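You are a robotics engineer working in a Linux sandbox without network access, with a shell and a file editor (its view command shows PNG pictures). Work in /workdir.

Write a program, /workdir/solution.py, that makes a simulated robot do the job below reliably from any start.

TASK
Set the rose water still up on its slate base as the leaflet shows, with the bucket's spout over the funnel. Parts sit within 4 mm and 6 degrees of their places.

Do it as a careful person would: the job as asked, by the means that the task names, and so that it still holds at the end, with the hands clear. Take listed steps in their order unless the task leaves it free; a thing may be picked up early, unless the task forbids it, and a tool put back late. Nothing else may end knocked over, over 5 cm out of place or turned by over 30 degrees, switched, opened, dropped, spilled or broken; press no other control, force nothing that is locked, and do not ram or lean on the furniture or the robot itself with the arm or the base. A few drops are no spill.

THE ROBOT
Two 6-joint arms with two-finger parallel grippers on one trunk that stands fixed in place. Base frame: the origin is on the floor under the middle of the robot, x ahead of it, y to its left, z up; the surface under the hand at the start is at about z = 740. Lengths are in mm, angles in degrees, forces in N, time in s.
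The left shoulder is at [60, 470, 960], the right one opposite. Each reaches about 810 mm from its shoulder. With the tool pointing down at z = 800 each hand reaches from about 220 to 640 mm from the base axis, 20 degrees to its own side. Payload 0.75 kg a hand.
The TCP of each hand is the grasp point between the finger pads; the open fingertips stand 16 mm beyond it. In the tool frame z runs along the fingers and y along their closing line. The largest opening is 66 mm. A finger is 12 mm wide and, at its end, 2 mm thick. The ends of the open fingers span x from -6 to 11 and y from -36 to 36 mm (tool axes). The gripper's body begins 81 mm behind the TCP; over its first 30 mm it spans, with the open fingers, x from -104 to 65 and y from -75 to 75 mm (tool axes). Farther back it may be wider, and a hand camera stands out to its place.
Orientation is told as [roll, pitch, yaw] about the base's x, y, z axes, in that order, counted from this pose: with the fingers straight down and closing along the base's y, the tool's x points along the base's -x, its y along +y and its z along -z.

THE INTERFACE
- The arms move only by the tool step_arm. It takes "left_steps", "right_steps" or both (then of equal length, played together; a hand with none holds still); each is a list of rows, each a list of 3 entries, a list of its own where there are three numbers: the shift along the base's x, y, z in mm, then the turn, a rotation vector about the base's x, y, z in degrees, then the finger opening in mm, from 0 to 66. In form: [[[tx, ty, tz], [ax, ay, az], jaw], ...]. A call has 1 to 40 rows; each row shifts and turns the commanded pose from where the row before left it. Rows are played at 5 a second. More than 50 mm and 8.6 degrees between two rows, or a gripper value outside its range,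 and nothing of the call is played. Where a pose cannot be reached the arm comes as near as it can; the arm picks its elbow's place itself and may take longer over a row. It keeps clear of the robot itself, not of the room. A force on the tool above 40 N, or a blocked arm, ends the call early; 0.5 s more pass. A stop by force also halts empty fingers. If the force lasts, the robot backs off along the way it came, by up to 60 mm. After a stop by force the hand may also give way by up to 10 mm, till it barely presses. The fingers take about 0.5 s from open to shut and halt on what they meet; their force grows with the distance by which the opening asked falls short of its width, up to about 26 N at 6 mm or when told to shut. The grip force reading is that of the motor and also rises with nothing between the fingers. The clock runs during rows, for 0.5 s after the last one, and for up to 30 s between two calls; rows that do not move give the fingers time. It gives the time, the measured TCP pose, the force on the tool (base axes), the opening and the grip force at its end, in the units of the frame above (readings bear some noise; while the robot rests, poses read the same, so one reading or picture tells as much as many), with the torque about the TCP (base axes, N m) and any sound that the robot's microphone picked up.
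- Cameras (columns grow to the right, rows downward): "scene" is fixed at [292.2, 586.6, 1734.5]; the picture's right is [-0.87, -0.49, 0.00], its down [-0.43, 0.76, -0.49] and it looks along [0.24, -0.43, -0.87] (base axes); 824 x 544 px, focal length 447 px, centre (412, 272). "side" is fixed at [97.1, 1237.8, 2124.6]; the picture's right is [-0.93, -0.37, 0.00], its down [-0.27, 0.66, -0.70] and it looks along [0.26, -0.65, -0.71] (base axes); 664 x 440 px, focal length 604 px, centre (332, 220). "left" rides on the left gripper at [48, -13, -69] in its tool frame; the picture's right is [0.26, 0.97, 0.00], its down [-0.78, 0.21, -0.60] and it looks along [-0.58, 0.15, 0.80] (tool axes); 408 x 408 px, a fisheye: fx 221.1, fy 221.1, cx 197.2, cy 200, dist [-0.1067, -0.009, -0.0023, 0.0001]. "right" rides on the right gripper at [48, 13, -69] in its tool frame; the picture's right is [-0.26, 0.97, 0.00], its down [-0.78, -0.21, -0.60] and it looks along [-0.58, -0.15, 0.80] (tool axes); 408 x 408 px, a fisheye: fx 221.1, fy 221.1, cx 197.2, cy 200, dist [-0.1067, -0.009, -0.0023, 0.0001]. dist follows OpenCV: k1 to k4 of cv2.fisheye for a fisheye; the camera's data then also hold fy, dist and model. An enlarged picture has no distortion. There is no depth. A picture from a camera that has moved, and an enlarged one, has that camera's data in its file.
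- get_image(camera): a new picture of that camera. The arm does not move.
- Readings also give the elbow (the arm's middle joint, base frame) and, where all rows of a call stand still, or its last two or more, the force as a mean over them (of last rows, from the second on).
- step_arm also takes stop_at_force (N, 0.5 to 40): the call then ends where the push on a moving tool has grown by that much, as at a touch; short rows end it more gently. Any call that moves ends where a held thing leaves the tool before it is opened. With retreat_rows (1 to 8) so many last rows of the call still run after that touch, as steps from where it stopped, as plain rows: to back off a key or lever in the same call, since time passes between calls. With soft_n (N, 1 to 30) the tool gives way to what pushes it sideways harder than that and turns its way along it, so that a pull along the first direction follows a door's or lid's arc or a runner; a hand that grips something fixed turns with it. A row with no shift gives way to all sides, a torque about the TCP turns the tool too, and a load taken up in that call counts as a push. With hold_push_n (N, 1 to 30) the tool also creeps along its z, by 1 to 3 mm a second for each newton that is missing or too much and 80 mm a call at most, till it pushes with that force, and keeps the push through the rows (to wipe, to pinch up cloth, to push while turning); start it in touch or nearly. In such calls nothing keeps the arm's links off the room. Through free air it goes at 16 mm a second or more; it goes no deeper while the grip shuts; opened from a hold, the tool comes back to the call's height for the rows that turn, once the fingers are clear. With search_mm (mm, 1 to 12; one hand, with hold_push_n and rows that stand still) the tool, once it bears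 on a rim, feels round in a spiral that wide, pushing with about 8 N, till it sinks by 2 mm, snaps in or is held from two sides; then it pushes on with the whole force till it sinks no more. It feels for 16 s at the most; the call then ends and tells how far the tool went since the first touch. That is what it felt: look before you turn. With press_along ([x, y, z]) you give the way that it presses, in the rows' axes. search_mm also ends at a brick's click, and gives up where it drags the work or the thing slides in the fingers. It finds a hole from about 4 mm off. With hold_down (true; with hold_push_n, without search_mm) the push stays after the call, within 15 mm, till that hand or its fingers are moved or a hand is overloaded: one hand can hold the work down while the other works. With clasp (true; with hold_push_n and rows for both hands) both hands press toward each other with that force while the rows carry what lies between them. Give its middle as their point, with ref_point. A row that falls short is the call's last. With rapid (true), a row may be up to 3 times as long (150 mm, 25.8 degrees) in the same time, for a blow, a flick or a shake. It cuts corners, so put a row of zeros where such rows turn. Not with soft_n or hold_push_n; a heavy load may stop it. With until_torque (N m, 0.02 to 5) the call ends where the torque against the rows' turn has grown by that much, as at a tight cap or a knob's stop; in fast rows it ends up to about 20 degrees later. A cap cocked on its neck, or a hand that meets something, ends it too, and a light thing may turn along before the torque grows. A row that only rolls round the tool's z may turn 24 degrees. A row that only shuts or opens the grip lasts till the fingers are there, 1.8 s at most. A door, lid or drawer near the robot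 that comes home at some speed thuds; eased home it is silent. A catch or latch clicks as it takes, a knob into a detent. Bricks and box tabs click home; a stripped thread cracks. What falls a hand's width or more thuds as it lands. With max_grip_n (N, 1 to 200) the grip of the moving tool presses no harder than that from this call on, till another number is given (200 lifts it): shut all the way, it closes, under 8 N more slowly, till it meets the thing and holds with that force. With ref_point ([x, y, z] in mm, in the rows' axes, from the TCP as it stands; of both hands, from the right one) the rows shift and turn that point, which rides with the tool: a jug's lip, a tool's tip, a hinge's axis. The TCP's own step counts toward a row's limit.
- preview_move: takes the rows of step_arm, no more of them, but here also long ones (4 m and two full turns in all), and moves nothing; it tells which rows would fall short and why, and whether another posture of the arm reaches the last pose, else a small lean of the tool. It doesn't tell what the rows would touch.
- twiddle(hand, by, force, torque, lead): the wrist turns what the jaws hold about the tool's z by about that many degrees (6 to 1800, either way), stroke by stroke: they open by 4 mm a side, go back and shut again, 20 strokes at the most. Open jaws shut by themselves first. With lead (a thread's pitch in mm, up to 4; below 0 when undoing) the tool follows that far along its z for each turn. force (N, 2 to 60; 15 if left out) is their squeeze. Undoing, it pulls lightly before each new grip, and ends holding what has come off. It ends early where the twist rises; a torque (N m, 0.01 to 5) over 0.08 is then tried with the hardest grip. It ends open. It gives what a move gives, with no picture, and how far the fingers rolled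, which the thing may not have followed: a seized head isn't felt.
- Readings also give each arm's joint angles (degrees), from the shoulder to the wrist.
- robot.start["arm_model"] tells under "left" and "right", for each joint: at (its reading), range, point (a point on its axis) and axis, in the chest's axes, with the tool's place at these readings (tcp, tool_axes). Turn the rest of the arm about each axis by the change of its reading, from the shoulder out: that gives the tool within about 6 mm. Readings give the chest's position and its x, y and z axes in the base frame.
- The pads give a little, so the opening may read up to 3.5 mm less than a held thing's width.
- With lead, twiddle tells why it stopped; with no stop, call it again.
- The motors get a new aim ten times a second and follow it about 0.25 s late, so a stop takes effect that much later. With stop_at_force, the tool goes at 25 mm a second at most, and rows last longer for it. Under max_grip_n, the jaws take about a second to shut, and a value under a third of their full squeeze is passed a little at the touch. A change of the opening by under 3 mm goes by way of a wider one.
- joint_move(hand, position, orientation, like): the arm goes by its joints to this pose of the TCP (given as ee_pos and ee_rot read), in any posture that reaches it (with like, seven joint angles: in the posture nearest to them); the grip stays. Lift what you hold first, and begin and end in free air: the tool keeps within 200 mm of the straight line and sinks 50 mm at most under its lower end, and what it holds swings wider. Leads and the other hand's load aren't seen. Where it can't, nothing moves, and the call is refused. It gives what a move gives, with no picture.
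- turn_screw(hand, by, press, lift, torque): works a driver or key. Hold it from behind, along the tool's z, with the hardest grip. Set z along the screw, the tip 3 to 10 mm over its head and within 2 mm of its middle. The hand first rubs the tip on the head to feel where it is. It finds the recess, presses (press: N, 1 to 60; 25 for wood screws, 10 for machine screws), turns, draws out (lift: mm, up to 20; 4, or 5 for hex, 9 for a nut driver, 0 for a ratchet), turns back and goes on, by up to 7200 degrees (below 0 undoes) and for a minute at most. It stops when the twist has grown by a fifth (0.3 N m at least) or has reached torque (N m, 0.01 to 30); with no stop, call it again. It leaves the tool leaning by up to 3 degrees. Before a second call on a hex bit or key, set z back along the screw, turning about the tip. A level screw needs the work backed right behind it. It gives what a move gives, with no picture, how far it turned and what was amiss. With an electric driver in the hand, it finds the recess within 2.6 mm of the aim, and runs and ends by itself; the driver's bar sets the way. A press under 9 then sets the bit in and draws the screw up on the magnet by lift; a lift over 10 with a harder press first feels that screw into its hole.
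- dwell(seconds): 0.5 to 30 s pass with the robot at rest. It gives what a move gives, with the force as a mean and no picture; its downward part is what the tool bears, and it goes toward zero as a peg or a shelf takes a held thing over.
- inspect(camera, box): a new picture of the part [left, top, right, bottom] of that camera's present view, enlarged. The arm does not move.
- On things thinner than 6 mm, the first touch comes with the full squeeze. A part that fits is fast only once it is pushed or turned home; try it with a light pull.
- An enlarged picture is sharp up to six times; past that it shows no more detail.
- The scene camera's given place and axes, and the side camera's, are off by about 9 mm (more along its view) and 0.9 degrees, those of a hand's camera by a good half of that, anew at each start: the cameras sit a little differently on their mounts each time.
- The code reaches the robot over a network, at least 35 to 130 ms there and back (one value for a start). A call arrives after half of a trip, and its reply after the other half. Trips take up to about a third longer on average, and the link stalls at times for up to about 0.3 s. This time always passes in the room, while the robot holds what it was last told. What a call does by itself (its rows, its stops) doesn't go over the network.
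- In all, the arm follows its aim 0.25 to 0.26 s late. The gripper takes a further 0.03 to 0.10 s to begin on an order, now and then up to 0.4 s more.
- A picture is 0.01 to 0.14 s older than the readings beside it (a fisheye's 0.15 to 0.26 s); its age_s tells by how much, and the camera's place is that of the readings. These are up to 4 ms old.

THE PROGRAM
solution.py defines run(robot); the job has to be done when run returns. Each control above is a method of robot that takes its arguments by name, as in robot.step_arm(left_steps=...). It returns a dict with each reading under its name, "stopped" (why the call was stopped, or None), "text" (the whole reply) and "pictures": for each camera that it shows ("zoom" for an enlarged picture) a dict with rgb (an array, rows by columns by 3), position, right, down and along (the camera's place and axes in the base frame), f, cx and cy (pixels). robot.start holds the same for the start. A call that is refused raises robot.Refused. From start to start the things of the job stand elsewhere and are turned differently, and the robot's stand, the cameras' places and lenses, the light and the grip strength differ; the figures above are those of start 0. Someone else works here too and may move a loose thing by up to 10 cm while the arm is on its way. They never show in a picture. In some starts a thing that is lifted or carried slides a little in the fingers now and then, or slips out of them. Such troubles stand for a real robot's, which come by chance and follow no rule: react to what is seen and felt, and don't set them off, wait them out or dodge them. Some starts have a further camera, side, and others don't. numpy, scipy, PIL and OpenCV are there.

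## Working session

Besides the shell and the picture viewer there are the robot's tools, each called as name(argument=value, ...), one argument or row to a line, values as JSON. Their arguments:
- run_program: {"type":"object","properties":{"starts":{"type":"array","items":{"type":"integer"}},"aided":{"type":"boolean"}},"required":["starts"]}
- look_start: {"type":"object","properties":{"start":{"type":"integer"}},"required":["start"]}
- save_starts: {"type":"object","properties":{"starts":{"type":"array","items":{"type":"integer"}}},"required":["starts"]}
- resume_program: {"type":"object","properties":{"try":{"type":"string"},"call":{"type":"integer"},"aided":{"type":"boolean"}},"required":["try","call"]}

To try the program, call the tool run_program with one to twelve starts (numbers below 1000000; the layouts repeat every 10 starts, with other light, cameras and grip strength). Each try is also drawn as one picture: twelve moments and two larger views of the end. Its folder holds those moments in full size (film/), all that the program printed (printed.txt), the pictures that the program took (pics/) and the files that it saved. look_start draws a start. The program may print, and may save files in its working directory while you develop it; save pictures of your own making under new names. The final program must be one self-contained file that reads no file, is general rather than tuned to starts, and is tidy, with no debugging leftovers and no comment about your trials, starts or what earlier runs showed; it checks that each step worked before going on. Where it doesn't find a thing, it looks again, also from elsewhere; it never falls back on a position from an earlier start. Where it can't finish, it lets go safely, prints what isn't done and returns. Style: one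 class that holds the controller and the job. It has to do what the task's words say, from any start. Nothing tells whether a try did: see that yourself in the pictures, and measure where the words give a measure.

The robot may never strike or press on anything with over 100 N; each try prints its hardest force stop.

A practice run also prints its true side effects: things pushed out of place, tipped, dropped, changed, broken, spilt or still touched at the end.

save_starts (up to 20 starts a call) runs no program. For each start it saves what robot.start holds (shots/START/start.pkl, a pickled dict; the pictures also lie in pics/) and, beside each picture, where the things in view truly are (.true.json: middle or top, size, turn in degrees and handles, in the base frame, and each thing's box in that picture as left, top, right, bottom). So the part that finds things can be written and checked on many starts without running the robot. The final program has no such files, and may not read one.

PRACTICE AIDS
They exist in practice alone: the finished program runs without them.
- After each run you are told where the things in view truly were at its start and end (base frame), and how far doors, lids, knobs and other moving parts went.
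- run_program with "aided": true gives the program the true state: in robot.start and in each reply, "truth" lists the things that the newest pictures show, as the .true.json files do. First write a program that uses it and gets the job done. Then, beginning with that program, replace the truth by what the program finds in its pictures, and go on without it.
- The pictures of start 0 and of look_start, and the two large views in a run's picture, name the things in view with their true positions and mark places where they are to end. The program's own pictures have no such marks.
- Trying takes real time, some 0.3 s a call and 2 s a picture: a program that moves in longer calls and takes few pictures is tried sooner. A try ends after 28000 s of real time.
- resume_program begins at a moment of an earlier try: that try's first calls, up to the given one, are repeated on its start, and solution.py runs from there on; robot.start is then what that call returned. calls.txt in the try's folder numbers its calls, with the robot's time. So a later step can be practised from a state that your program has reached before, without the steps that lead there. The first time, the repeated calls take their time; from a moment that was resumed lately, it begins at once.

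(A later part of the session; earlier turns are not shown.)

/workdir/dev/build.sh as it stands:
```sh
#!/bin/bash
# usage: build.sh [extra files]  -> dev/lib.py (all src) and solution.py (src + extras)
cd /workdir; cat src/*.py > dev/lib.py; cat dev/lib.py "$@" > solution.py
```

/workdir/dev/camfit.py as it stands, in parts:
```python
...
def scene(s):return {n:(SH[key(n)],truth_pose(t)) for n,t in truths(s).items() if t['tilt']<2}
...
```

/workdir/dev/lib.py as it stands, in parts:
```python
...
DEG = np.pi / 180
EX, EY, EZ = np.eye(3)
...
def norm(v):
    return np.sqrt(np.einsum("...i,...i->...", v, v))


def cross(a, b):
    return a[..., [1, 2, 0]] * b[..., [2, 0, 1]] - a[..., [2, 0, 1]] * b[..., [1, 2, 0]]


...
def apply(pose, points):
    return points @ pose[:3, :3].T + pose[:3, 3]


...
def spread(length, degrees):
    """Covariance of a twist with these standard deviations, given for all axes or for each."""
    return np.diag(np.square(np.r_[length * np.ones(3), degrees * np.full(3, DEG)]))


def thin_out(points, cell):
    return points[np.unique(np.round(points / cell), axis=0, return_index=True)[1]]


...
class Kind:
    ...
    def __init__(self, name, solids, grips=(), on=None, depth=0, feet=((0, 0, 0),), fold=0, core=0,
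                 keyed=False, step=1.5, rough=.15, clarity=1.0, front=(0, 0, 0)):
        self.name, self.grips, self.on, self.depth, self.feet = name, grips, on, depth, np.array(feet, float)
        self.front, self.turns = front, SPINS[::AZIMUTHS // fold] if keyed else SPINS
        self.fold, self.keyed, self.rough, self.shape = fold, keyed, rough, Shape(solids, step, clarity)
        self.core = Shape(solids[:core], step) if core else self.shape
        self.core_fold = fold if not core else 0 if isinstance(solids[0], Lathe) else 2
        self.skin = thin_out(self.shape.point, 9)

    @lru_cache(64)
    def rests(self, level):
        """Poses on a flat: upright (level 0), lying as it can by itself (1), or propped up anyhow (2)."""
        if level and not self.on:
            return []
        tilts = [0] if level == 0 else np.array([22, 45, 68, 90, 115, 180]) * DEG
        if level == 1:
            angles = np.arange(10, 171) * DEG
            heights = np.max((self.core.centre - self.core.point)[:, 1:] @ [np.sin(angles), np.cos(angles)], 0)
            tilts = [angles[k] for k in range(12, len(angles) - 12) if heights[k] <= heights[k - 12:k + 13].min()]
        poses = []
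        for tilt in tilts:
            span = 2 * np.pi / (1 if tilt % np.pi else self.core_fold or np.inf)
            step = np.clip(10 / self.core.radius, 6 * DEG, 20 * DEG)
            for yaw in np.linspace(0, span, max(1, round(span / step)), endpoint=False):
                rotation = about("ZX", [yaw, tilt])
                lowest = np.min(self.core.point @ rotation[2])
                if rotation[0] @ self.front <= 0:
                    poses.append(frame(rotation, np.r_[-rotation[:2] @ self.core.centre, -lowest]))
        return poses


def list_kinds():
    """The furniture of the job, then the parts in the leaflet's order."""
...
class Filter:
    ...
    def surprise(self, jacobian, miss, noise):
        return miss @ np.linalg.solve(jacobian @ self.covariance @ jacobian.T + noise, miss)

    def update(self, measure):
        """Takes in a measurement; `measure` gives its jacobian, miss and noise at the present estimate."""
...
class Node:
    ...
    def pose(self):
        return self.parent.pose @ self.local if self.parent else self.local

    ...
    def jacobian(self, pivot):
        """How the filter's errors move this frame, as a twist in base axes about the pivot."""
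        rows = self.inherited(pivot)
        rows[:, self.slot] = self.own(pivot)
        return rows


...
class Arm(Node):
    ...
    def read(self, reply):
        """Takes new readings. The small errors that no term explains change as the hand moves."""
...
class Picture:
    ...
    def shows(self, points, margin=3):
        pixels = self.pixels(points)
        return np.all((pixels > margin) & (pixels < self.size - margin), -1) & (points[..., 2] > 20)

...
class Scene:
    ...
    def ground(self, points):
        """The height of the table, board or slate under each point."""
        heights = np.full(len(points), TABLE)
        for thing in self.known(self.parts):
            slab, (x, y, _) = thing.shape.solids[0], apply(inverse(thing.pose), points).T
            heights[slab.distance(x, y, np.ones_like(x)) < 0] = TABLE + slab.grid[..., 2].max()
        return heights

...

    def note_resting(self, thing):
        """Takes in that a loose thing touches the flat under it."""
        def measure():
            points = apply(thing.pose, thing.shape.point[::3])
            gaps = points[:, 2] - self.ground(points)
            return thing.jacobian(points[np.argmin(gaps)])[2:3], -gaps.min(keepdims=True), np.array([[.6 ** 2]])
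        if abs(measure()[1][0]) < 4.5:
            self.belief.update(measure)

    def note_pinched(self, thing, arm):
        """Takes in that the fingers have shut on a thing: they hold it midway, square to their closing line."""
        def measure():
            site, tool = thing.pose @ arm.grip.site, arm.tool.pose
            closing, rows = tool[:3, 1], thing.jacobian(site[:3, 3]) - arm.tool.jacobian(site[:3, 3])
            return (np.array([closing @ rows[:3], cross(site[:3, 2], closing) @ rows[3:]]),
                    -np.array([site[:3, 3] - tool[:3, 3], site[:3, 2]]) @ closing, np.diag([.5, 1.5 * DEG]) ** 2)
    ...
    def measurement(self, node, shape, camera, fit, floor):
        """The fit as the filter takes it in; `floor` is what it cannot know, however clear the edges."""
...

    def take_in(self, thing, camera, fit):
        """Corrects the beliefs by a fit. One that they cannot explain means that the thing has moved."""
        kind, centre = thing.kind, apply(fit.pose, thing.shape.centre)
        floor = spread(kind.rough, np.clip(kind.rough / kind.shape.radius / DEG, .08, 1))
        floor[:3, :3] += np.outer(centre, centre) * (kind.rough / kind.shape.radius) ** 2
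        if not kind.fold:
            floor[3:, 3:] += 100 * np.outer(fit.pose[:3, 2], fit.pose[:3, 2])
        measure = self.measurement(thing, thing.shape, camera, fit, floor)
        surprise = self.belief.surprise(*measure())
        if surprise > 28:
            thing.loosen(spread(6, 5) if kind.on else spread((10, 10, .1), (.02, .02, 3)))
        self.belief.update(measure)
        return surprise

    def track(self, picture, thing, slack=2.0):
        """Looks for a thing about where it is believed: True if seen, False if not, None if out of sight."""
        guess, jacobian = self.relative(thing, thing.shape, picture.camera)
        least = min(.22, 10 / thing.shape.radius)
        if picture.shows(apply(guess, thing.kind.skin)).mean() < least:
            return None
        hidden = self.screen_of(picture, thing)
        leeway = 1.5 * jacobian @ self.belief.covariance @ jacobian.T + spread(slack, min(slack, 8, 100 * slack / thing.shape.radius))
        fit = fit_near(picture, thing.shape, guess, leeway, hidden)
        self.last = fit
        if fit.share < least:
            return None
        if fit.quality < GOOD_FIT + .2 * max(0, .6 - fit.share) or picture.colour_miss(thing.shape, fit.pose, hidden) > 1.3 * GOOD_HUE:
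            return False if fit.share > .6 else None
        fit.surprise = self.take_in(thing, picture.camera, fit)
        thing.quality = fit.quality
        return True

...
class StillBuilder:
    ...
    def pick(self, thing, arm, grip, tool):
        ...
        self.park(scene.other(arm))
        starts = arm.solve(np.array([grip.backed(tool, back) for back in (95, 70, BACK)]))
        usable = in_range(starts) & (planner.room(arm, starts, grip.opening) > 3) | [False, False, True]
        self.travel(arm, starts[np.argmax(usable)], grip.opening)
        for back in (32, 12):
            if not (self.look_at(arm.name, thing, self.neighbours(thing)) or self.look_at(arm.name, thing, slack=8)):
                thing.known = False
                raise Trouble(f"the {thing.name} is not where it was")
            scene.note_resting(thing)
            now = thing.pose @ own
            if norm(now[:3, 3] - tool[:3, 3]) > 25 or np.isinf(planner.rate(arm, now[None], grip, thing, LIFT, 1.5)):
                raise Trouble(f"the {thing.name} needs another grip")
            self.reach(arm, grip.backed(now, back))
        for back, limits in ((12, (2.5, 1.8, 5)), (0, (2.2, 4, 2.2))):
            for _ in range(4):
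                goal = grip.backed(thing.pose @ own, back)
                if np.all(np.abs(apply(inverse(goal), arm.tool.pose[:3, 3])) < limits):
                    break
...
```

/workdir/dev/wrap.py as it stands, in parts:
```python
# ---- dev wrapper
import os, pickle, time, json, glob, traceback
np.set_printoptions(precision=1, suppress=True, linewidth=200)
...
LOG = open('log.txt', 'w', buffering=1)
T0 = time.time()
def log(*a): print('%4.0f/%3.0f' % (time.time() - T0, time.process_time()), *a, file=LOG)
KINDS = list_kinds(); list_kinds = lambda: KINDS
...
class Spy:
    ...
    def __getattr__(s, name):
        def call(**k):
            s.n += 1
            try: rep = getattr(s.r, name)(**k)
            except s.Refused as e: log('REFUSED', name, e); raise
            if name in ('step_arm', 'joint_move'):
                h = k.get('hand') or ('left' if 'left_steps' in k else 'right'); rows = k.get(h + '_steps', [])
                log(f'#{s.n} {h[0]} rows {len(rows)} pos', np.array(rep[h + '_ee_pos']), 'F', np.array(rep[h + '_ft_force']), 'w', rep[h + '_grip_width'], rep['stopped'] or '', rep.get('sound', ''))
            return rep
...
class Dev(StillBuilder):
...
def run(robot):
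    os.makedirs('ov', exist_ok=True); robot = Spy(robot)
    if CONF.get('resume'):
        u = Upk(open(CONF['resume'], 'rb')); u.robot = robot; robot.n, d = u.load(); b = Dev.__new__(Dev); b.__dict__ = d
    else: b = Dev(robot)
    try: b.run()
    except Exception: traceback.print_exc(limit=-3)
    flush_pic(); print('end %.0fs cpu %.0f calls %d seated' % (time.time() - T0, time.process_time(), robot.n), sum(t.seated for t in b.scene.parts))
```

View /workdir/view/a.png

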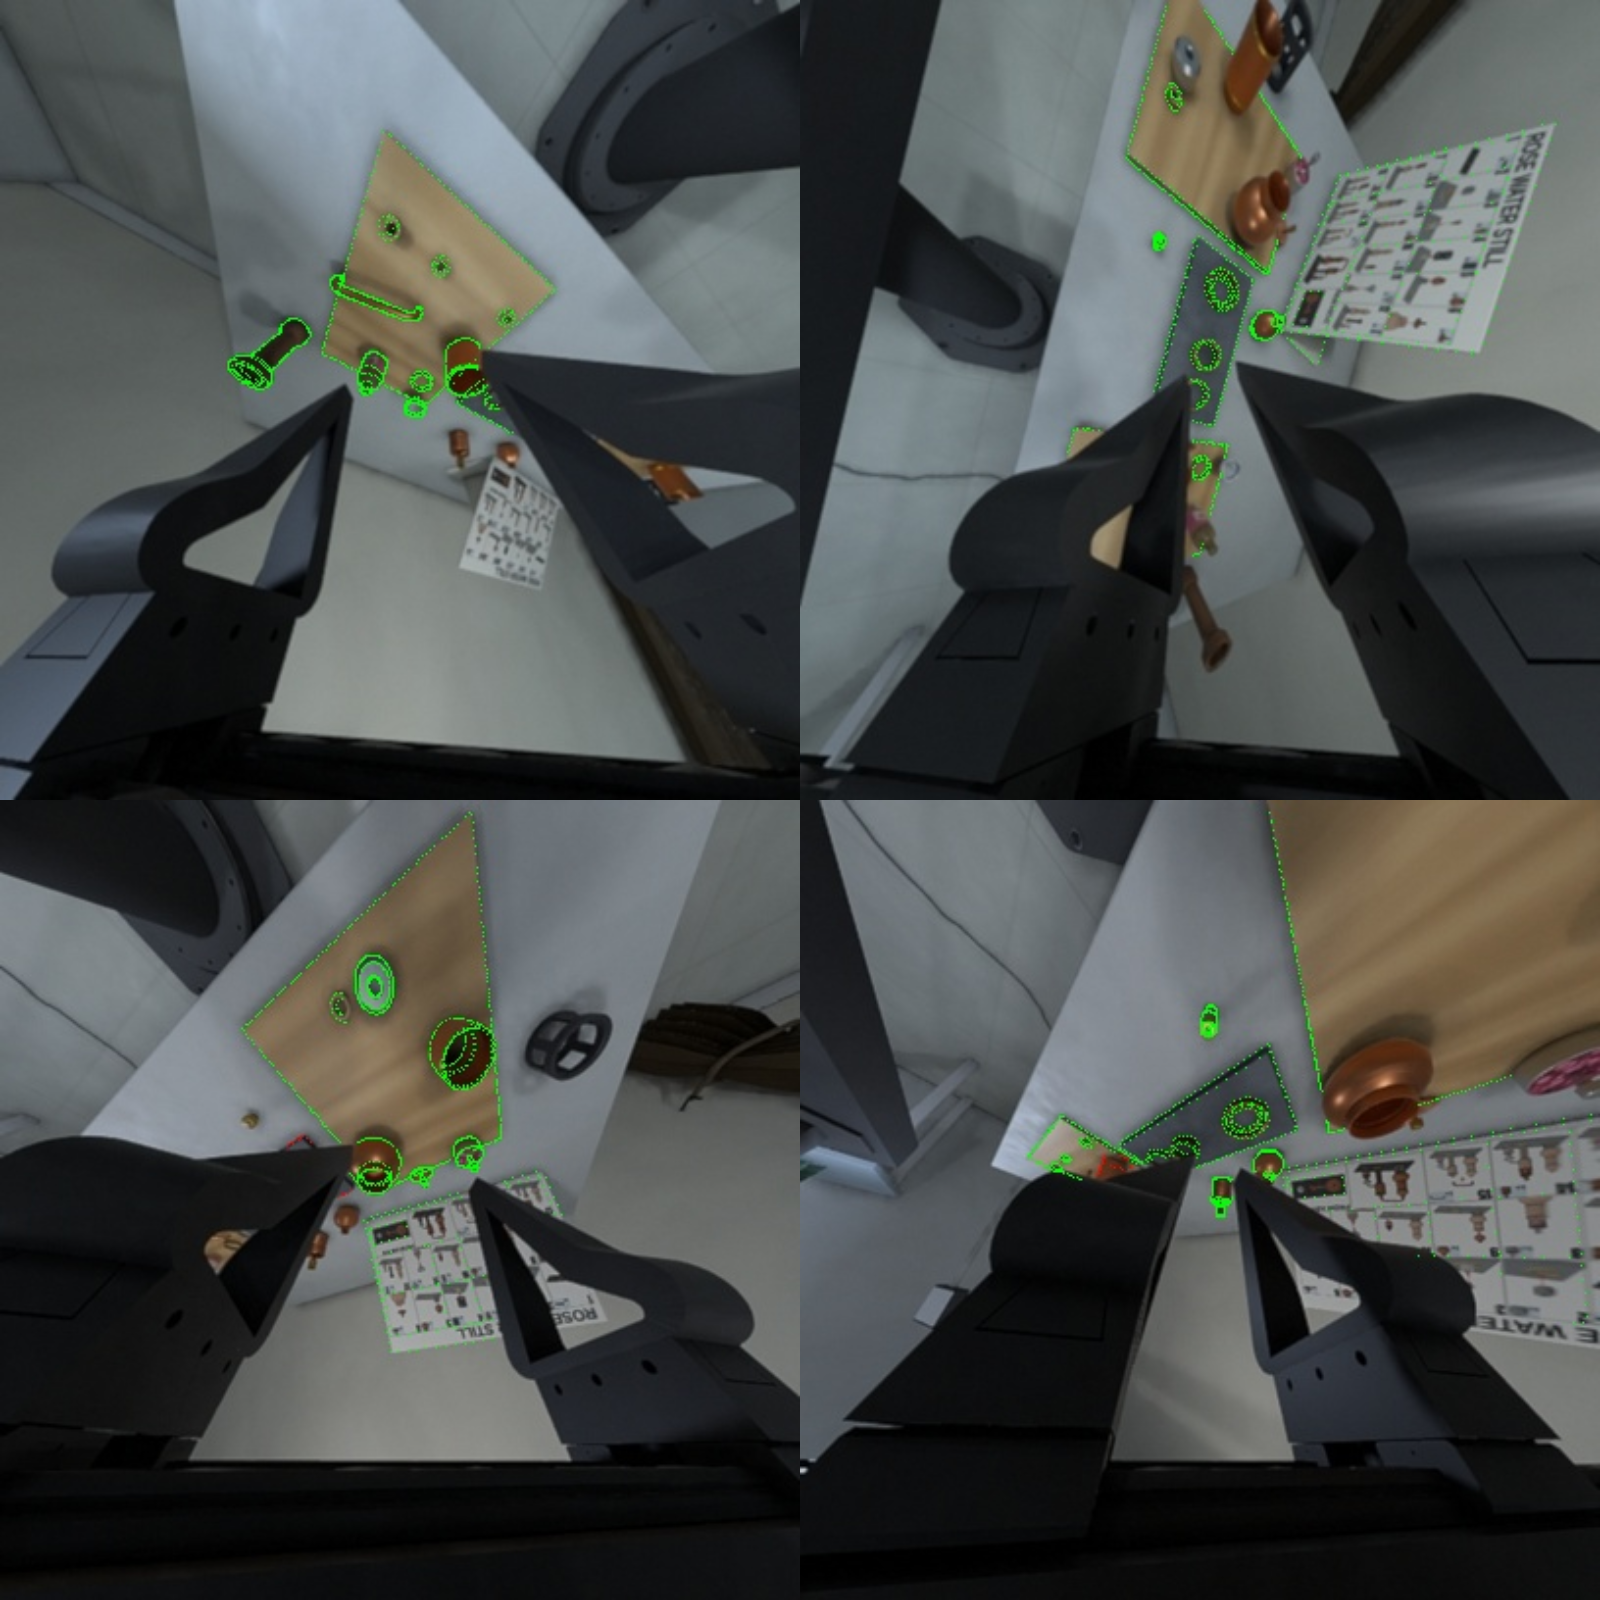

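```bash
cd /workdir; df -h . | tail -1; python - <<'EOF'
import re
def sub(f,a,b,n=1):
    s=open(f).read(); assert s.count(a)>=1,(f,a); open(f,'w').write(s.replace(a,b) if n==0 else s.replace(a,b,n))
f='src/e_scene.py'
sub(f,'''    def note_resting(self, thing):
        """Takes in that a loose thing touches the flat under it."""
        def measure():
            points = apply(thing.pose, thing.shape.point[::3])
            gaps = points[:, 2] - self.ground(points)
            return thing.jacobian(points[np.argmin(gaps)])[2:3], -gaps.min(keepdims=True), np.array([[.6 ** 2]])
        if abs(measure()[1][0]) < 4.5:
            self.belief.update(measure)
''','''    def note_resting(self, thing):
        """Takes in that a loose thing touches the flat under it, and stands upright if it nearly does."""
        def touching():
            points = apply(thing.pose, thing.shape.point[::3])
            gaps = points[:, 2] - self.ground(points)
            return thing.jacobian(points[np.argmin(gaps)])[2:3], -gaps.min(keepdims=True), np.array([[.8 ** 2]])

        def standing():
            return thing.jacobian(thing.centre)[3:5], cross(thing.pose[:3, 2], EZ)[:2], np.eye(2) * (.8 * DEG) ** 2

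        if thing.kind.broad and norm(standing()[1]) < 6 * DEG and self.belief.surprise(*standing()) < 12:
            self.belief.update(standing)
        if abs(touching()[1][0]) < 4.5:
            self.belief.update(touching)
''')
sub(f,'''    def take_in(self, thing, camera, fit):
        """Corrects the beliefs by a fit. One that they cannot explain means that the thing has moved."""
        kind, centre = thing.kind, apply(fit.pose, thing.shape.centre)
        floor = spread(kind.rough, np.clip(kind.rough / kind.shape.radius / DEG, .08, 1))
        floor[:3, :3] += np.outer(centre, centre) * (kind.rough / kind.shape.radius) ** 2
        if not kind.fold:
            floor[3:, 3:] += 100 * np.outer(fit.pose[:3, 2], fit.pose[:3, 2])
        measure = self.measurement(thing, thing.shape, camera, fit, floor)
''','''    def take_in(self, thing, picture, fit):
        """Corrects the beliefs by a fit. One that they cannot explain means that the thing has moved."""
        kind, centre = thing.kind, apply(fit.pose, thing.shape.centre)
        rough = np.hypot(kind.rough, .6 * centre[2] / picture.f)
        floor = spread(rough, max(1.5 * rough / kind.shape.radius / DEG, .08))
        floor[:3, :3] += np.outer(centre, centre) * (rough / kind.shape.radius) ** 2
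        if not kind.fold:
            floor[3:, 3:] += 100 * np.outer(fit.pose[:3, 2], fit.pose[:3, 2])
        measure = self.measurement(thing, thing.shape, picture.camera, fit, floor)
''')
sub(f,'''        self.belief.update(measure)
        return surprise
''','''        self.belief.update(measure)
        if kind.on and thing.parent is None:
            self.note_resting(thing)
        return surprise
''')
sub(f,'self.take_in(thing, picture.camera, fit)','self.take_in(thing, picture, fit)',0)
sub(f,'''        if picture.shows(apply(guess, thing.kind.skin)).mean() < least:
            return None
''','''        if picture.shows(apply(guess, thing.kind.skin)).mean() < least:
            return None
        if thing.shape.radius * picture.f < 18 * apply(guess, thing.shape.centre)[2]:
            return None
''')
f='src/b_things.py'
sub(f,"        self.skin = thin_out(self.shape.point, 9)\n","        self.skin, self.broad = thin_out(self.shape.point, 9), solids[0].grid[1, 0, 0] > 10 and isinstance(solids[0], Lathe)\n")
sub(f,"np.arange(10, 171) * DEG","np.arange(10, 151) * DEG")
f='src/g_job.py'
sub(f,"            scene.note_resting(thing)\n","")
f='dev/wrap.py'
sub(f,"import os, pickle,","import os, sys, types, pickle,")
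sub(f,"    os.makedirs('ov', exist_ok=True); robot = Spy(robot)\n","    os.makedirs('ov', exist_ok=True); robot = Spy(robot)\n    m = types.ModuleType(__name__); m.__dict__.update(globals()); sys.modules[__name__] = m\n")
sub(f,"            if name in ('step_arm', 'joint_move'):","            REC.write(pickle.dumps((s.n, name, k, {a: ({c: {x: y for x, y in p.items() if x != 'rgb'} for c, p in b.items()} if a == 'pictures' else b) for a, b in rep.items() if a != 'text'}))); REC.flush()\n            if name in ('step_arm', 'joint_move'):")
sub(f,"T0 = time.time()\n","T0 = time.time(); REC = open('rec.pkl', 'wb')\n")
sub(f,"    else: b = Dev(robot)\n","    else: b = Dev(robot); pickle.dump(robot.start, open('start.pkl', 'wb'))\n")
EOF
dev/build.sh dev/wrap.py; echo '{"stop":"sieve"}' > dev/conf.json; cd dev; OMP_NUM_THREADS=1 python -c "
from lib import *
for k in list_kinds(): print(k.name,k.broad,[round(np.degrees(np.arccos(p[2,2]))) for p in k.rests(1)[::9]])"
```

```text
/dev/vda        252G  2.5G   79G   4% /
slate False []
boiler board False []
cooler board False []
leaflet False []
burner True [90, 90]
wick holder False [90, 90]
stand True [90, 90, 90]
pot True [45, 45, 45, 45, 116, 116, 116]
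sieve True [127, 127]
column True [90, 90, 90, 90]
basket True [120, 120, 120]
dome True [122, 122, 122]
bottle True [90, 90, 90, 90]
funnel False [62, 62, 62]
pillar True [88, 88, 88, 88, 88, 88]
bucket True [89, 89, 89, 89]
coil True [91, 91, 91, 91]
pipe False [90, 90, 90, 90, 90]
```

run_program(
  starts=[30,39],
)

```text
start 30: the program ran to its end; ended at 470 s after 221 calls; force stops 0; side effects: none; picture: runs/011_start30/film.png
truly, at the start (base frame, mm): slate still base middle [510.0, -20.0, 757.0], turned -90.0 degrees; spirit burner middle [366.0, 314.0, 761.0], turned 114.0 degrees; brass wick holder middle [391.0, 89.0, 753.0], turned 150.0 degrees; black pot stand middle [506.0, 487.0, 768.0], turned 179.0 degrees; copper pot middle [527.0, 209.0, 788.0], turned -71.0 degrees; sieve plate middle [625.0, 261.0, 760.0], turned -4.0 degrees; copper column middle [446.0, 367.0, 785.0], turned -76.0 degrees; rose petal basket middle [604.0, 353.0, 778.0], turned 134.0 degrees; onion dome middle [635.0, 63.0, 771.0], turned -4.0 degrees; rose water bottle middle [579.0, -359.0, 795.0], turned 155.0 degrees; drip funnel middle [618.0, -244.0, 770.0], turned -120.0 degrees; wooden pillar middle [616.0, -510.0, 808.0], turned -138.0 degrees; cooling bucket middle [498.0, -234.0, 790.0], turned 25.0 degrees; cooling coil middle [678.0, -70.0, 786.0], turned 141.0 degrees; arched steam pipe middle [472.0, -403.0, 773.0], turned 102.0 degrees; boiler parts board middle [471.0, 294.0, 748.0], turned -90.0 degrees
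truly, at the end (base frame, mm): slate still base middle [510.0, -20.0, 757.0], turned -90.0 degrees; spirit burner middle [511.0, 72.0, 770.0], turned 129.0 degrees; brass wick holder middle [510.0, 72.0, 784.0], turned 151.0 degrees; black pot stand middle [509.0, 72.0, 786.0], turned 136.0 degrees; copper pot middle [509.0, 72.0, 841.0], turned -86.0 degrees; sieve plate middle [625.0, 261.0, 760.0], turned -4.0 degrees; copper column middle [446.0, 367.0, 785.0], turned -76.0 degrees; rose petal basket middle [604.0, 353.0, 778.0], turned 134.0 degrees; onion dome middle [635.0, 63.0, 771.0], turned -4.0 degrees; rose water bottle middle [579.0, -359.0, 795.0], turned 155.0 degrees; drip funnel middle [618.0, -244.0, 770.0], turned -120.0 degrees; wooden pillar middle [616.0, -510.0, 808.0], turned -138.0 degrees; cooling bucket middle [498.0, -234.0, 790.0], turned 25.0 degrees; cooling coil middle [678.0, -70.0, 786.0], turned 141.0 degrees; arched steam pipe middle [472.0, -403.0, 773.0], turned 102.0 degrees
survey 143s cpu 26 []
the stand was not seen in the hand
the stand is not where it was
the stand was not found
dev stop
end 773s cpu 85 calls 221 seated 4

start 39: the program ran to its end; ended at 279 s after 133 calls; force stops 0; side effects: none; picture: runs/011_start39/film.png
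truly, at the start (base frame, mm): slate still base middle [460.0, -20.0, 757.0], turned -90.0 degrees; spirit burner middle [299.0, 0.0, 752.0], turned -125.0 degrees; brass wick holder middle [289.0, 480.0, 753.0], turned 126.0 degrees; black pot stand middle [355.0, 416.0, 777.0], turned -115.0 degrees; copper pot middle [626.0, -25.0, 779.0], turned -74.0 degrees; sieve plate middle [519.0, 433.0, 759.0], turned 156.0 degrees; copper column middle [590.0, 113.0, 776.0], turned -42.0 degrees; rose petal basket middle [534.0, 271.0, 778.0], turned -40.0 degrees; onion dome middle [341.0, 98.0, 771.0], turned 73.0 degrees; rose water bottle middle [638.0, -128.0, 786.0], turned 100.0 degrees; drip funnel middle [291.0, -484.0, 761.0], turned 19.0 degrees; wooden pillar middle [427.0, -514.0, 808.0], turned -14.0 degrees; cooling bucket middle [546.0, -295.0, 790.0], turned 73.0 degrees; cooling coil middle [331.0, -125.0, 786.0], turned -10.0 degrees; arched steam pipe middle [330.0, -335.0, 768.0], turned 19.0 degrees; cooler parts board middle [440.0, -335.0, 752.0], turned -90.0 degrees
truly, at the end (base frame, mm): slate still base middle [460.0, -20.0, 757.0], turned -90.0 degrees; spirit burner middle [460.0, 72.0, 770.0], turned -139.0 degrees; brass wick holder middle [460.0, 72.0, 784.0], turned 55.0 degrees; black pot stand middle [460.0, 72.0, 786.0], turned -157.0 degrees; copper pot middle [692.0, -7.0, 779.0], turned -74.0 degrees; sieve plate middle [519.0, 433.0, 759.0], turned 156.0 degrees; copper column middle [590.0, 113.0, 776.0], turned -42.0 degrees; rose petal basket middle [534.0, 271.0, 778.0], turned -40.0 degrees; onion dome middle [341.0, 98.0, 771.0], turned 73.0 degrees; rose water bottle middle [638.0, -128.0, 786.0], turned 100.0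 degrees; drip funnel middle [291.0, -484.0, 761.0], turned 19.0 degrees; wooden pillar middle [427.0, -514.0, 808.0], turned -14.0 degrees; cooling bucket middle [546.0, -295.0, 790.0], turned 73.0 degrees; cooling coil middle [331.0, -125.0, 786.0], turned -10.0 degrees; arched steam pipe middle [330.0, -335.0, 768.0], turned 19.0 degrees; boiler parts board middle [440.0, 295.0, 748.0], turned -90.0 degrees
survey 191s cpu 38 ['basket [  2.1   2.4 -26.7] t179/0']
the pot is not where it was
no grip was found for the pot
no grip was found for the pot
no grip was found for the pot
no grip was found for the pot
the pot is not in its place
end 769s cpu 361 calls 133 seated 3
```

```bash
cd /workdir; sed -n '/CHECKPOINT burner/,$p' runs/011_start30/log.txt | cut -c1-230 | sed 's/  */ /g' | head -130
```

```text
 143/ 26 >> CHECKPOINT burner call 47
 144/ 27 planned burner None
 144/ 27 >> PICK burner left width 38 tilt 15 cost 2.4 at [368.5 309.2 761. ] q [-22.7 17.1 131.4 -21. 21.3 48. ]
 150/ 27 #48 l rows 26 pos [350.3 333. 871.2] F [ 3.3 -1.8 -2. ] w 54.0 
 156/ 27 #50 l rows 12 pos [361.2 321. 807.6] F [0.3 0.2 1.4] w 54.0 
 157/ 27 0049_left | burner + q0.77 s1.00 x1 d0.2 | boiler ? q0.29 s0.16
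 159/ 27 #52 l rows 6 pos [366.7 316.7 791.2] F [-2.4 1.6 2.2] w 54.0 
 162/ 27 #53 l rows 7 pos [366.7 314.9 778.9] F [0.6 0.7 1.6] w 54.0 
 166/ 27 #54 l rows 8 pos [367.1 313.5 778. ] F [ 0. -0.3 0.6] w 35.8 
 170/ 27 #55 l rows 10 pos [368.6 313.1 811.5] F [ 0.3 0.9 -3.7] w 35.8 
 173/ 28 0051_left | burner + q0.71 s1.00 x0 d0.1 | boiler ? q0.28 s0.09
 173/ 28 0056_left | burner + q0.70 s0.88 x0 d0.3
 173/ 28 >> in hand: shift [ 1. 0.1 -1.6] turn [-0. 0.3 -0.2] width 35.8
 182/ 28 #57 l rows 25 pos [513.2 77.6 811.2] F [-5.6 5. -0.6] w 35.8 
 188/ 28 0058_left | burner + q0.49 s0.88 x0 d0.0 | slate + q0.62 s0.50 x1 d0.1
 190/ 29 0059_scene | burner + q0.67 s0.71 x0 d0.2 | slate + q0.65 s0.43 x6 d0.2
 190/ 29 0060_side | burner + q0.59 s0.78 x0 d0.1 | slate + q0.70 s0.46 x4 d0.3
 190/ 29 >> wanted 30.0 aside 2.0 height 25.1 lean 0.3 seen [True, True]
 194/ 29 #61 l rows 7 pos [513. 77.9 793.7] F [-1.1 1.2 0.9] w 35.8 
 196/ 29 0062_left | burner + q0.69 s0.88 x0 d0.0 | slate + q0.66 s0.44 x5 d0.1
 196/ 29 >> wanted 10.0 aside 2.2 height 7.2 lean 0.6 seen [True, True]
 199/ 29 #63 l rows 5 pos [512.1 76.2 793.1] F [ 2.3 -2.8 -1.9] w 35.8 
 202/ 29 0064_left | burner + q0.68 s0.88 x0 d0.0 | slate + q0.64 s0.43 x0 d0.1
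 202/ 29 >> wanted 10.0 aside 2.1 height 6.7 lean 0.6 seen [True, True]
 205/ 29 #65 l rows 5 pos [513.2 76.7 793.8] F [ 2. -1.4 -2.6] w 35.8 
 207/ 30 0066_left | burner + q0.70 s0.88 x0 d0.0 | slate + q0.66 s0.45 x0 d0.0
 207/ 30 >> wanted 10.0 aside 1.1 height 7.5 lean 0.3 seen [True, True]
 211/ 30 #67 l rows 6 pos [513.6 76.6 786.7] F [-3. 2.5 2.9] w 35.8 
 213/ 30 0068_left | burner + q0.69 s0.76 x0 d0.0 | slate + q0.67 s0.44 x0 d0.0
 213/ 30 >> wanted -1.0 aside 0.7 height 0.4 lean 0.1 seen [True, True]
 217/ 30 #69 l rows 6 pos [513.7 76.4 786.7] F [-0.8 1.1 0.1] w 54.1 
 220/ 30 #70 l rows 10 pos [504.4 83.7 828.4] F [ 6.4 -3.6 -2. ] w 54.1 
 224/ 31 0071_left | slate + q0.59 s0.56 x0 d0.0
 226/ 31 0072_scene | burner + q0.75 s0.73 x0 d0.5 | slate + q0.67 s0.42 x6 d0.1
 226/ 31 0073_side | burner + q0.62 s0.94 x0 d0.1 | slate + q0.69 s0.46 x4 d0.4
 226/ 31 >> check aside 0.4 height -0.0 lean 0.1 seen [None, True, True]
 226/ 31 >> CHECKPOINT wick call 73
 227/ 31 planned wick holder None
 227/ 31 >> PICK wick holder left width 16 tilt 15 cost 2.4 at [393.8 84.9 753.6] q [-49.1 38.1 91.7 2.9 38.6 -5.5]
 230/ 31 #74 l rows 12 pos [376.3 107.9 865.6] F [ 3.5 -3.8 -1.7] w 31.9 
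 235/ 32 #76 l rows 12 pos [389.3 96.4 804.5] F [-3.5 2.7 1.1] w 31.9 
 237/ 32 0075_left | wick ho + q0.59 s1.00 x1 d0.2
 239/ 32 #78 l rows 7 pos [391.3 93.4 783.2] F [-2.5 3.5 1.8] w 31.9 
 241/ 32 #79 l rows 5 pos [393.8 95. 783.1] F [-2.9 2.4 0.4] w 31.9 
 243/ 32 #80 l rows 7 pos [395.7 92.6 771.5] F [-2.9 3.7 -0.1] w 31.9 
 246/ 32 #81 l rows 8 pos [396.8 92.1 771.8] F [-1.3 2.4 0.9] w 14.5 
 250/ 32 #82 l rows 10 pos [396.5 92.2 802.4] F [-0.9 0.8 -2.3] w 14.5 
 253/ 32 0077_left | wick ho + q0.65 s1.00 x5 d0.3
 253/ 32 0083_left | wick ho + q0.65 s0.72 x1 d0.8
 253/ 32 >> in hand: shift [1.8 0.2 1.1] turn [ 0.1 0.9 -0.3] width 14.5
 257/ 32 #84 l rows 12 pos [512.7 75.9 840.2] F [-4.2 4. -0.3] w 14.5 
 261/ 32 0085_left | wick ho + q0.64 s0.71 x0 d0.3 | burner + q0.70 s0.86 x0 d0.1
 263/ 33 0086_scene | wick ho + q0.56 s0.76 x2 d0.6 | burner + q0.75 s0.77 x0 d0.1
 263/ 33 0087_side | wick ho + q0.56 s0.77 x2 d0.2 | burner + q0.68 s0.86 x0 d0.0
 263/ 33 >> wanted 36.2 aside 1.3 height 37.7 lean 0.3 seen [True, True]
 268/ 33 #88 l rows 9 pos [513.2 76.1 818.4] F [ 1.5 -0.7 1.5] w 14.5 
 270/ 33 0089_left | wick ho + q0.63 s0.72 x1 d0.0 | burner + q0.73 s0.75 x2 d0.1
 270/ 33 >> wanted 16.2 aside 0.7 height 15.7 lean 0.1 seen [True, True]
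 273/ 33 #90 l rows 7 pos [514.6 75.5 810.1] F [-3.5 3.3 0.5] w 14.5 
 275/ 33 0091_left | wick ho + q0.60 s0.72 x0 d0.0 | burner + q0.81 s0.74 x3 d0.1
 275/ 33 >> wanted 5.2 aside 0.7 height 7.1 lean 0.4 seen [True, True]
 279/ 33 #92 l rows 6 pos [514.8 74.6 802.7] F [-6.3 5.3 2.2] w 14.5 
 281/ 34 0093_left | wick ho + q0.55 s0.42 x0 d0.0 | burner + q0.87 s0.59 x3 d0.2
 281/ 34 >> wanted -1.0 aside 1.1 height -0.5 lean 0.2 seen [True, True]
 284/ 34 #94 l rows 6 pos [514.4 75. 802.8] F [-3. 0.7 0.5] w 31.7 
 287/ 34 #95 l rows 10 pos [504.2 84.2 842.9] F [ 5.4 -4. -1.4] w 31.7 
 292/ 34 0096_left | wick ho + q0.61 s0.72 x1 d0.4 | burner + q0.79 s0.79 x1 d0.1
 294/ 34 0097_scene | wick ho + q0.60 s0.63 x4 d0.7 | burner - q0.77 s0.61
 294/ 34 0098_side | wick ho + q0.62 s0.63 x1 d0.1 | burner - q0.61 s0.88
 294/ 34 >> check aside 0.2 height -0.2 lean 1.5 seen [True, True, True]
 294/ 34 >> CHECKPOINT stand call 98
 294/ 35 planned stand None
 294/ 35 >> PICK stand left width 58 tilt 15 cost 0.0 at [508.6 484.6 768.3] q [ 1.9 26.9 107.7 2.3 32.2 -8. ]
 300/ 35 #99 l rows 24 pos [483.4 486.4 888.3] F [ 4.2 0.9 -1.8] w 65.8 
 305/ 35 #101 l rows 12 pos [501.2 488.2 826.7] F [-3.8 0.5 0.9] w 65.8 
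 307/ 35 0100_left | stand + q0.53 s1.00 x4 d0.2
 309/ 35 #103 l rows 7 pos [504.6 489.7 806.7] F [-4.6 0. 1. ] w 65.8 
 311/ 35 #104 l rows 7 pos [508.2 489.7 796.7] F [-4.3 1.2 1.1] w 65.8 
 314/ 35 #105 l rows 8 pos [510.8 488.9 796.8] F [-1.2 -0.2 0.5] w 56.7 
 318/ 35 #106 l rows 10 pos [510.5 488. 827.7] F [-0.4 -0.1 -3.8] w 56.7 
 321/ 35 0102_left | stand + q0.51 s1.00 x1 d0.1
 321/ 35 0107_left | stand + q0.54 s1.00 x1 d1.1
 321/ 35 >> in hand: shift [2.2 0.1 0. ] turn [-0.3 0.6 -0.4] width 56.7
 336/ 36 #108 l rows 40 pos [518.1 78.7 856.3] F [-6.2 5.2 -1.2] w 56.7 
 339/ 36 #109 l rows 4 pos [515.7 77.3 848.2] F [-4.6 4.5 -1.2] w 56.7 
 344/ 37 0110_left | stand + q0.44 s0.99 x0 d0.0 | slate + q0.65 s0.49 x0 d0.1
 346/ 37 0111_scene | stand + q0.49 s0.85 x1 d0.1 | slate + q0.66 s0.49 x4 d0.0
 346/ 37 0112_side | stand + q0.48 s0.85 x2 d0.2 | slate + q0.68 s0.51 x1 d0.1
 346/ 37 >> wanted 35.0 aside 2.7 height 33.9 lean 0.7 seen [True, True]
 350/ 37 #113 l rows 8 pos [514.7 76.2 828. ] F [ 0.4 -0.7 0.5] w 56.7 
 352/ 38 0114_left | stand + q0.44 s0.97 x0 d0.0 | slate + q0.60 s0.39 x5 d0.1
 352/ 38 >> wanted 15.0 aside 1.6 height 13.6 lean 0.2 seen [True, True]
 356/ 38 #115 l rows 6 pos [514.6 75. 818. ] F [-2.9 1.7 -0.2] w 56.7 
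 357/ 38 0116_left | stand + q0.40 s0.87 x1 d0.1 | slate + q0.61 s0.36 x2 d0.0
 357/ 38 >> wanted 4.0 aside 1.0 height 3.4 lean 0.2 seen [True, True]
 361/ 38 #117 l rows 5 pos [514.5 75.1 815.1] F [-3.4 3.3 3. ] w 56.7 
 365/ 38 0118_left | stand - q0.43 s0.83 | slate + q0.63 s0.34 x1 d0.0
 367/ 38 0119_left | stand - q0.47 s0.84
 367/ 39 0120_left | stand - q0.43 s0.84
 367/ 39 >> TROUBLE <run_path>.Trouble: the stand was not seen in the hand
 372/ 39 #121 l rows 6 pos [514.5 75.1 815. ] F [ 1.7 -2.1 -0.3] w 65.8 
 374/ 39 #122 l rows 10 pos [504.8 83.1 856.1] F [ 4.7 -4.2 -2.4] w 65.8 
 374/ 39 planned stand None
 374/ 39 >> PICK stand left width 58 tilt 30 cost 0.0 at [512.3 68. 786.2] q [-40.9 42.4 77.9 -0.1 31.9 0.7]
 378/ 39 #123 l rows 12 pos [476.9 105.8 897.6] F [ 4.3 -4. -0.5] w 65.8 
 383/ 40 0124_left | stand - q0.54 s0.88 | slate + q0.60 s0.24 x6 d0.2 | burner + q0.58 s0.26 x3 d0.1 | wick ho + q0.68 s0.65 x3 d0.0
 383/ 40 0125_left | stand - q0.53 s0.86
 383/ 40 >> TROUBLE <run_path>.Trouble: the stand is not where it was
 391/ 40 #126 l rows 34 pos [568.1 176.8 979.1] F [-5.1 1.9 -2. ] w 65.8 
 403/ 41 #128 l rows 39 pos [ 113.5 216.9 1040.9] F [ 1.8 -2.7 2. ] w 65.8 
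 406/ 41 0127_left | slate + q0.59 s0.90 x3 d0.2 | boiler + q0.76 s0.23 x1 d0.1 | leaflet + q0.57 s0.20 x1 d0.7 | pot + q0.62 s1.00 x1 d0.0
 411/ 43 0129_scene | slate + q0.70 s0.86 x1 d0.0 | boiler + q0.75 s0.45 x13 d0.3 | leaflet + q0.73 s0.44 x1 d0.1 | burner ? q0.26 s0.52 | pot + q0.73 s1.00 x0 d0.0 | sieve + q0.66 s1.00 x1 d0.1 | dome + q0.77 s1.00 x1 d0.0 | 
 421/ 45 #131 l rows 40 pos [603.9 349.2 960.7] F [-4.8 -0.7 -0.6] w 65.8 
 423/ 45 #132 l rows 1 pos [604. 349.2 960.7] F [-4.5 0. 1.8] w 65.8 
 424/ 45 0130_side | slate + q0.68 s0.84 x1 d0.0 | boiler + q0.69 s0.48 x10 d0.3 | leaflet + q0.68 s0.43 x1 d0.2 | burner ? q0.20 s0.47 | pot + q0.72 s1.00 x0 d0.0 | sieve + q0.63 s1.00 x1 d0.2 | dome + q0.77 s1.00 x1 d0.1 | c
 428/ 46 #134 l rows 9 pos [ 570.8 323.8 1070.4] F [6.8 0.1 1.7] w 65.8 
 430/ 46 0133_left | slate - q0.35 s0.79 | boiler + q0.77 s0.43 x2 d0.0 | leaflet + q0.47 s0.46 x1 d0.1 | column ? q0.74 s0.21 | basket + q0.66 s1.00 x1 d0.1
 434/ 47 0135_left | slate + q0.52 s0.84 x1 d0.0 | boiler + q0.78 s0.16 x1 d0.0 | cooler + q0.55 s0.90 x1 d0.0 | leaflet + q0.49 s0.55 x1 d0.1
 434/ 47 0136_left | stand - q0.07 s0.75
 434/ 47 >> found stand [509.2 44.8 778.6] tilt 133 q0.66 -> False 0.66
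 442/ 48 #137 l rows 40 pos [262.7 73.9 904.5] F [0.1 0.6 1.2] w 65.8 
 452/ 49 #139 l rows 32 pos [417.3 21.5 974.6] F [-3.4 5.8 -1.7] w 65.8 
 454/ 49 0138_left | slate + q0.56 s0.88 x1 d0.1 | boiler + q0.73 s0.81 x0 d0.0 | leaflet + q0.34 s0.76 x3 d0.3
 462/ 50 #141 l rows 35 pos [ 113.3 217.1 1041.2] F [ 1.5 -3.8 1.7] w 65.8 
 468/ 50 #142 r rows 25 pos [ 333.7 -289.3 986.9] F [0.1 1.6 2.1] w 66.1 
 470/ 51 0140_left | slate + q0.59 s0.85 x1 d0.1 | boiler + q0.81 s0.61 x0 d0.0 | leaflet + q0.43 s0.56 x2 d0.5 | coil + q0.78 s1.00 x1 d0.4
 478/ 52 #144 r rows 25 pos [ 115. -217. 1040.5] F [ 0.7 -0.3 -2.9] w 66.1 
 485/ 53 #145 l rows 35 pos [369.5 600.4 962. ] F [-2.3 -1.9 -0.9] w 65.8 
 487/ 53 0143_right | slate + q0.56 s0.85 x1 d0.0 | cooler + q0.66 s0.63 x0 d0.3 | bottle + q0.57 s0.91 x2 d0.5 | bucket + q0.67 s1.00 x10 d0.1 | pipe + q0.72 s0.46 x11 d10.0
 494/ 54 #147 l rows 34 pos [ 114. 217.7 1039.7] F [ 1.2 -1.1 -0.7] w 65.8 
```

```bash
cd /workdir; cat > dev/mont.py <<'EOF'
import sys,cv2,numpy as np,glob
run=sys.argv[1]; names=sys.argv[2:]; H=520
ims=[]
for n in names:
    f=sorted(glob.glob(f'/workdir/runs/{run}/ov/{int(n):04d}_*'))[0]; i=cv2.imread(f)
    if i.shape[1]>i.shape[0]*1.2: w=i.shape[0]; x=(i.shape[1]-w)//2; i=i[:,x:x+w]
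    i=cv2.resize(i,(H,H),interpolation=cv2.INTER_CUBIC); i=(255*(i/255.)**.75).astype('u1'); cv2.putText(i,f.split('/')[-1][:-4],(5,20),0,.7,(0,255,255),2); ims.append(i)
c=min(3,len(ims)); ims+=[0*ims[0]]*(-len(ims)%c)
cv2.imwrite('/workdir/view/a.png',np.vstack([np.hstack(ims[k:k+c]) for k in range(0,len(ims),c)]))
EOF
python dev/mont.py 011_start30 100 110 118 111 124 71
```

```text
(no output)
```

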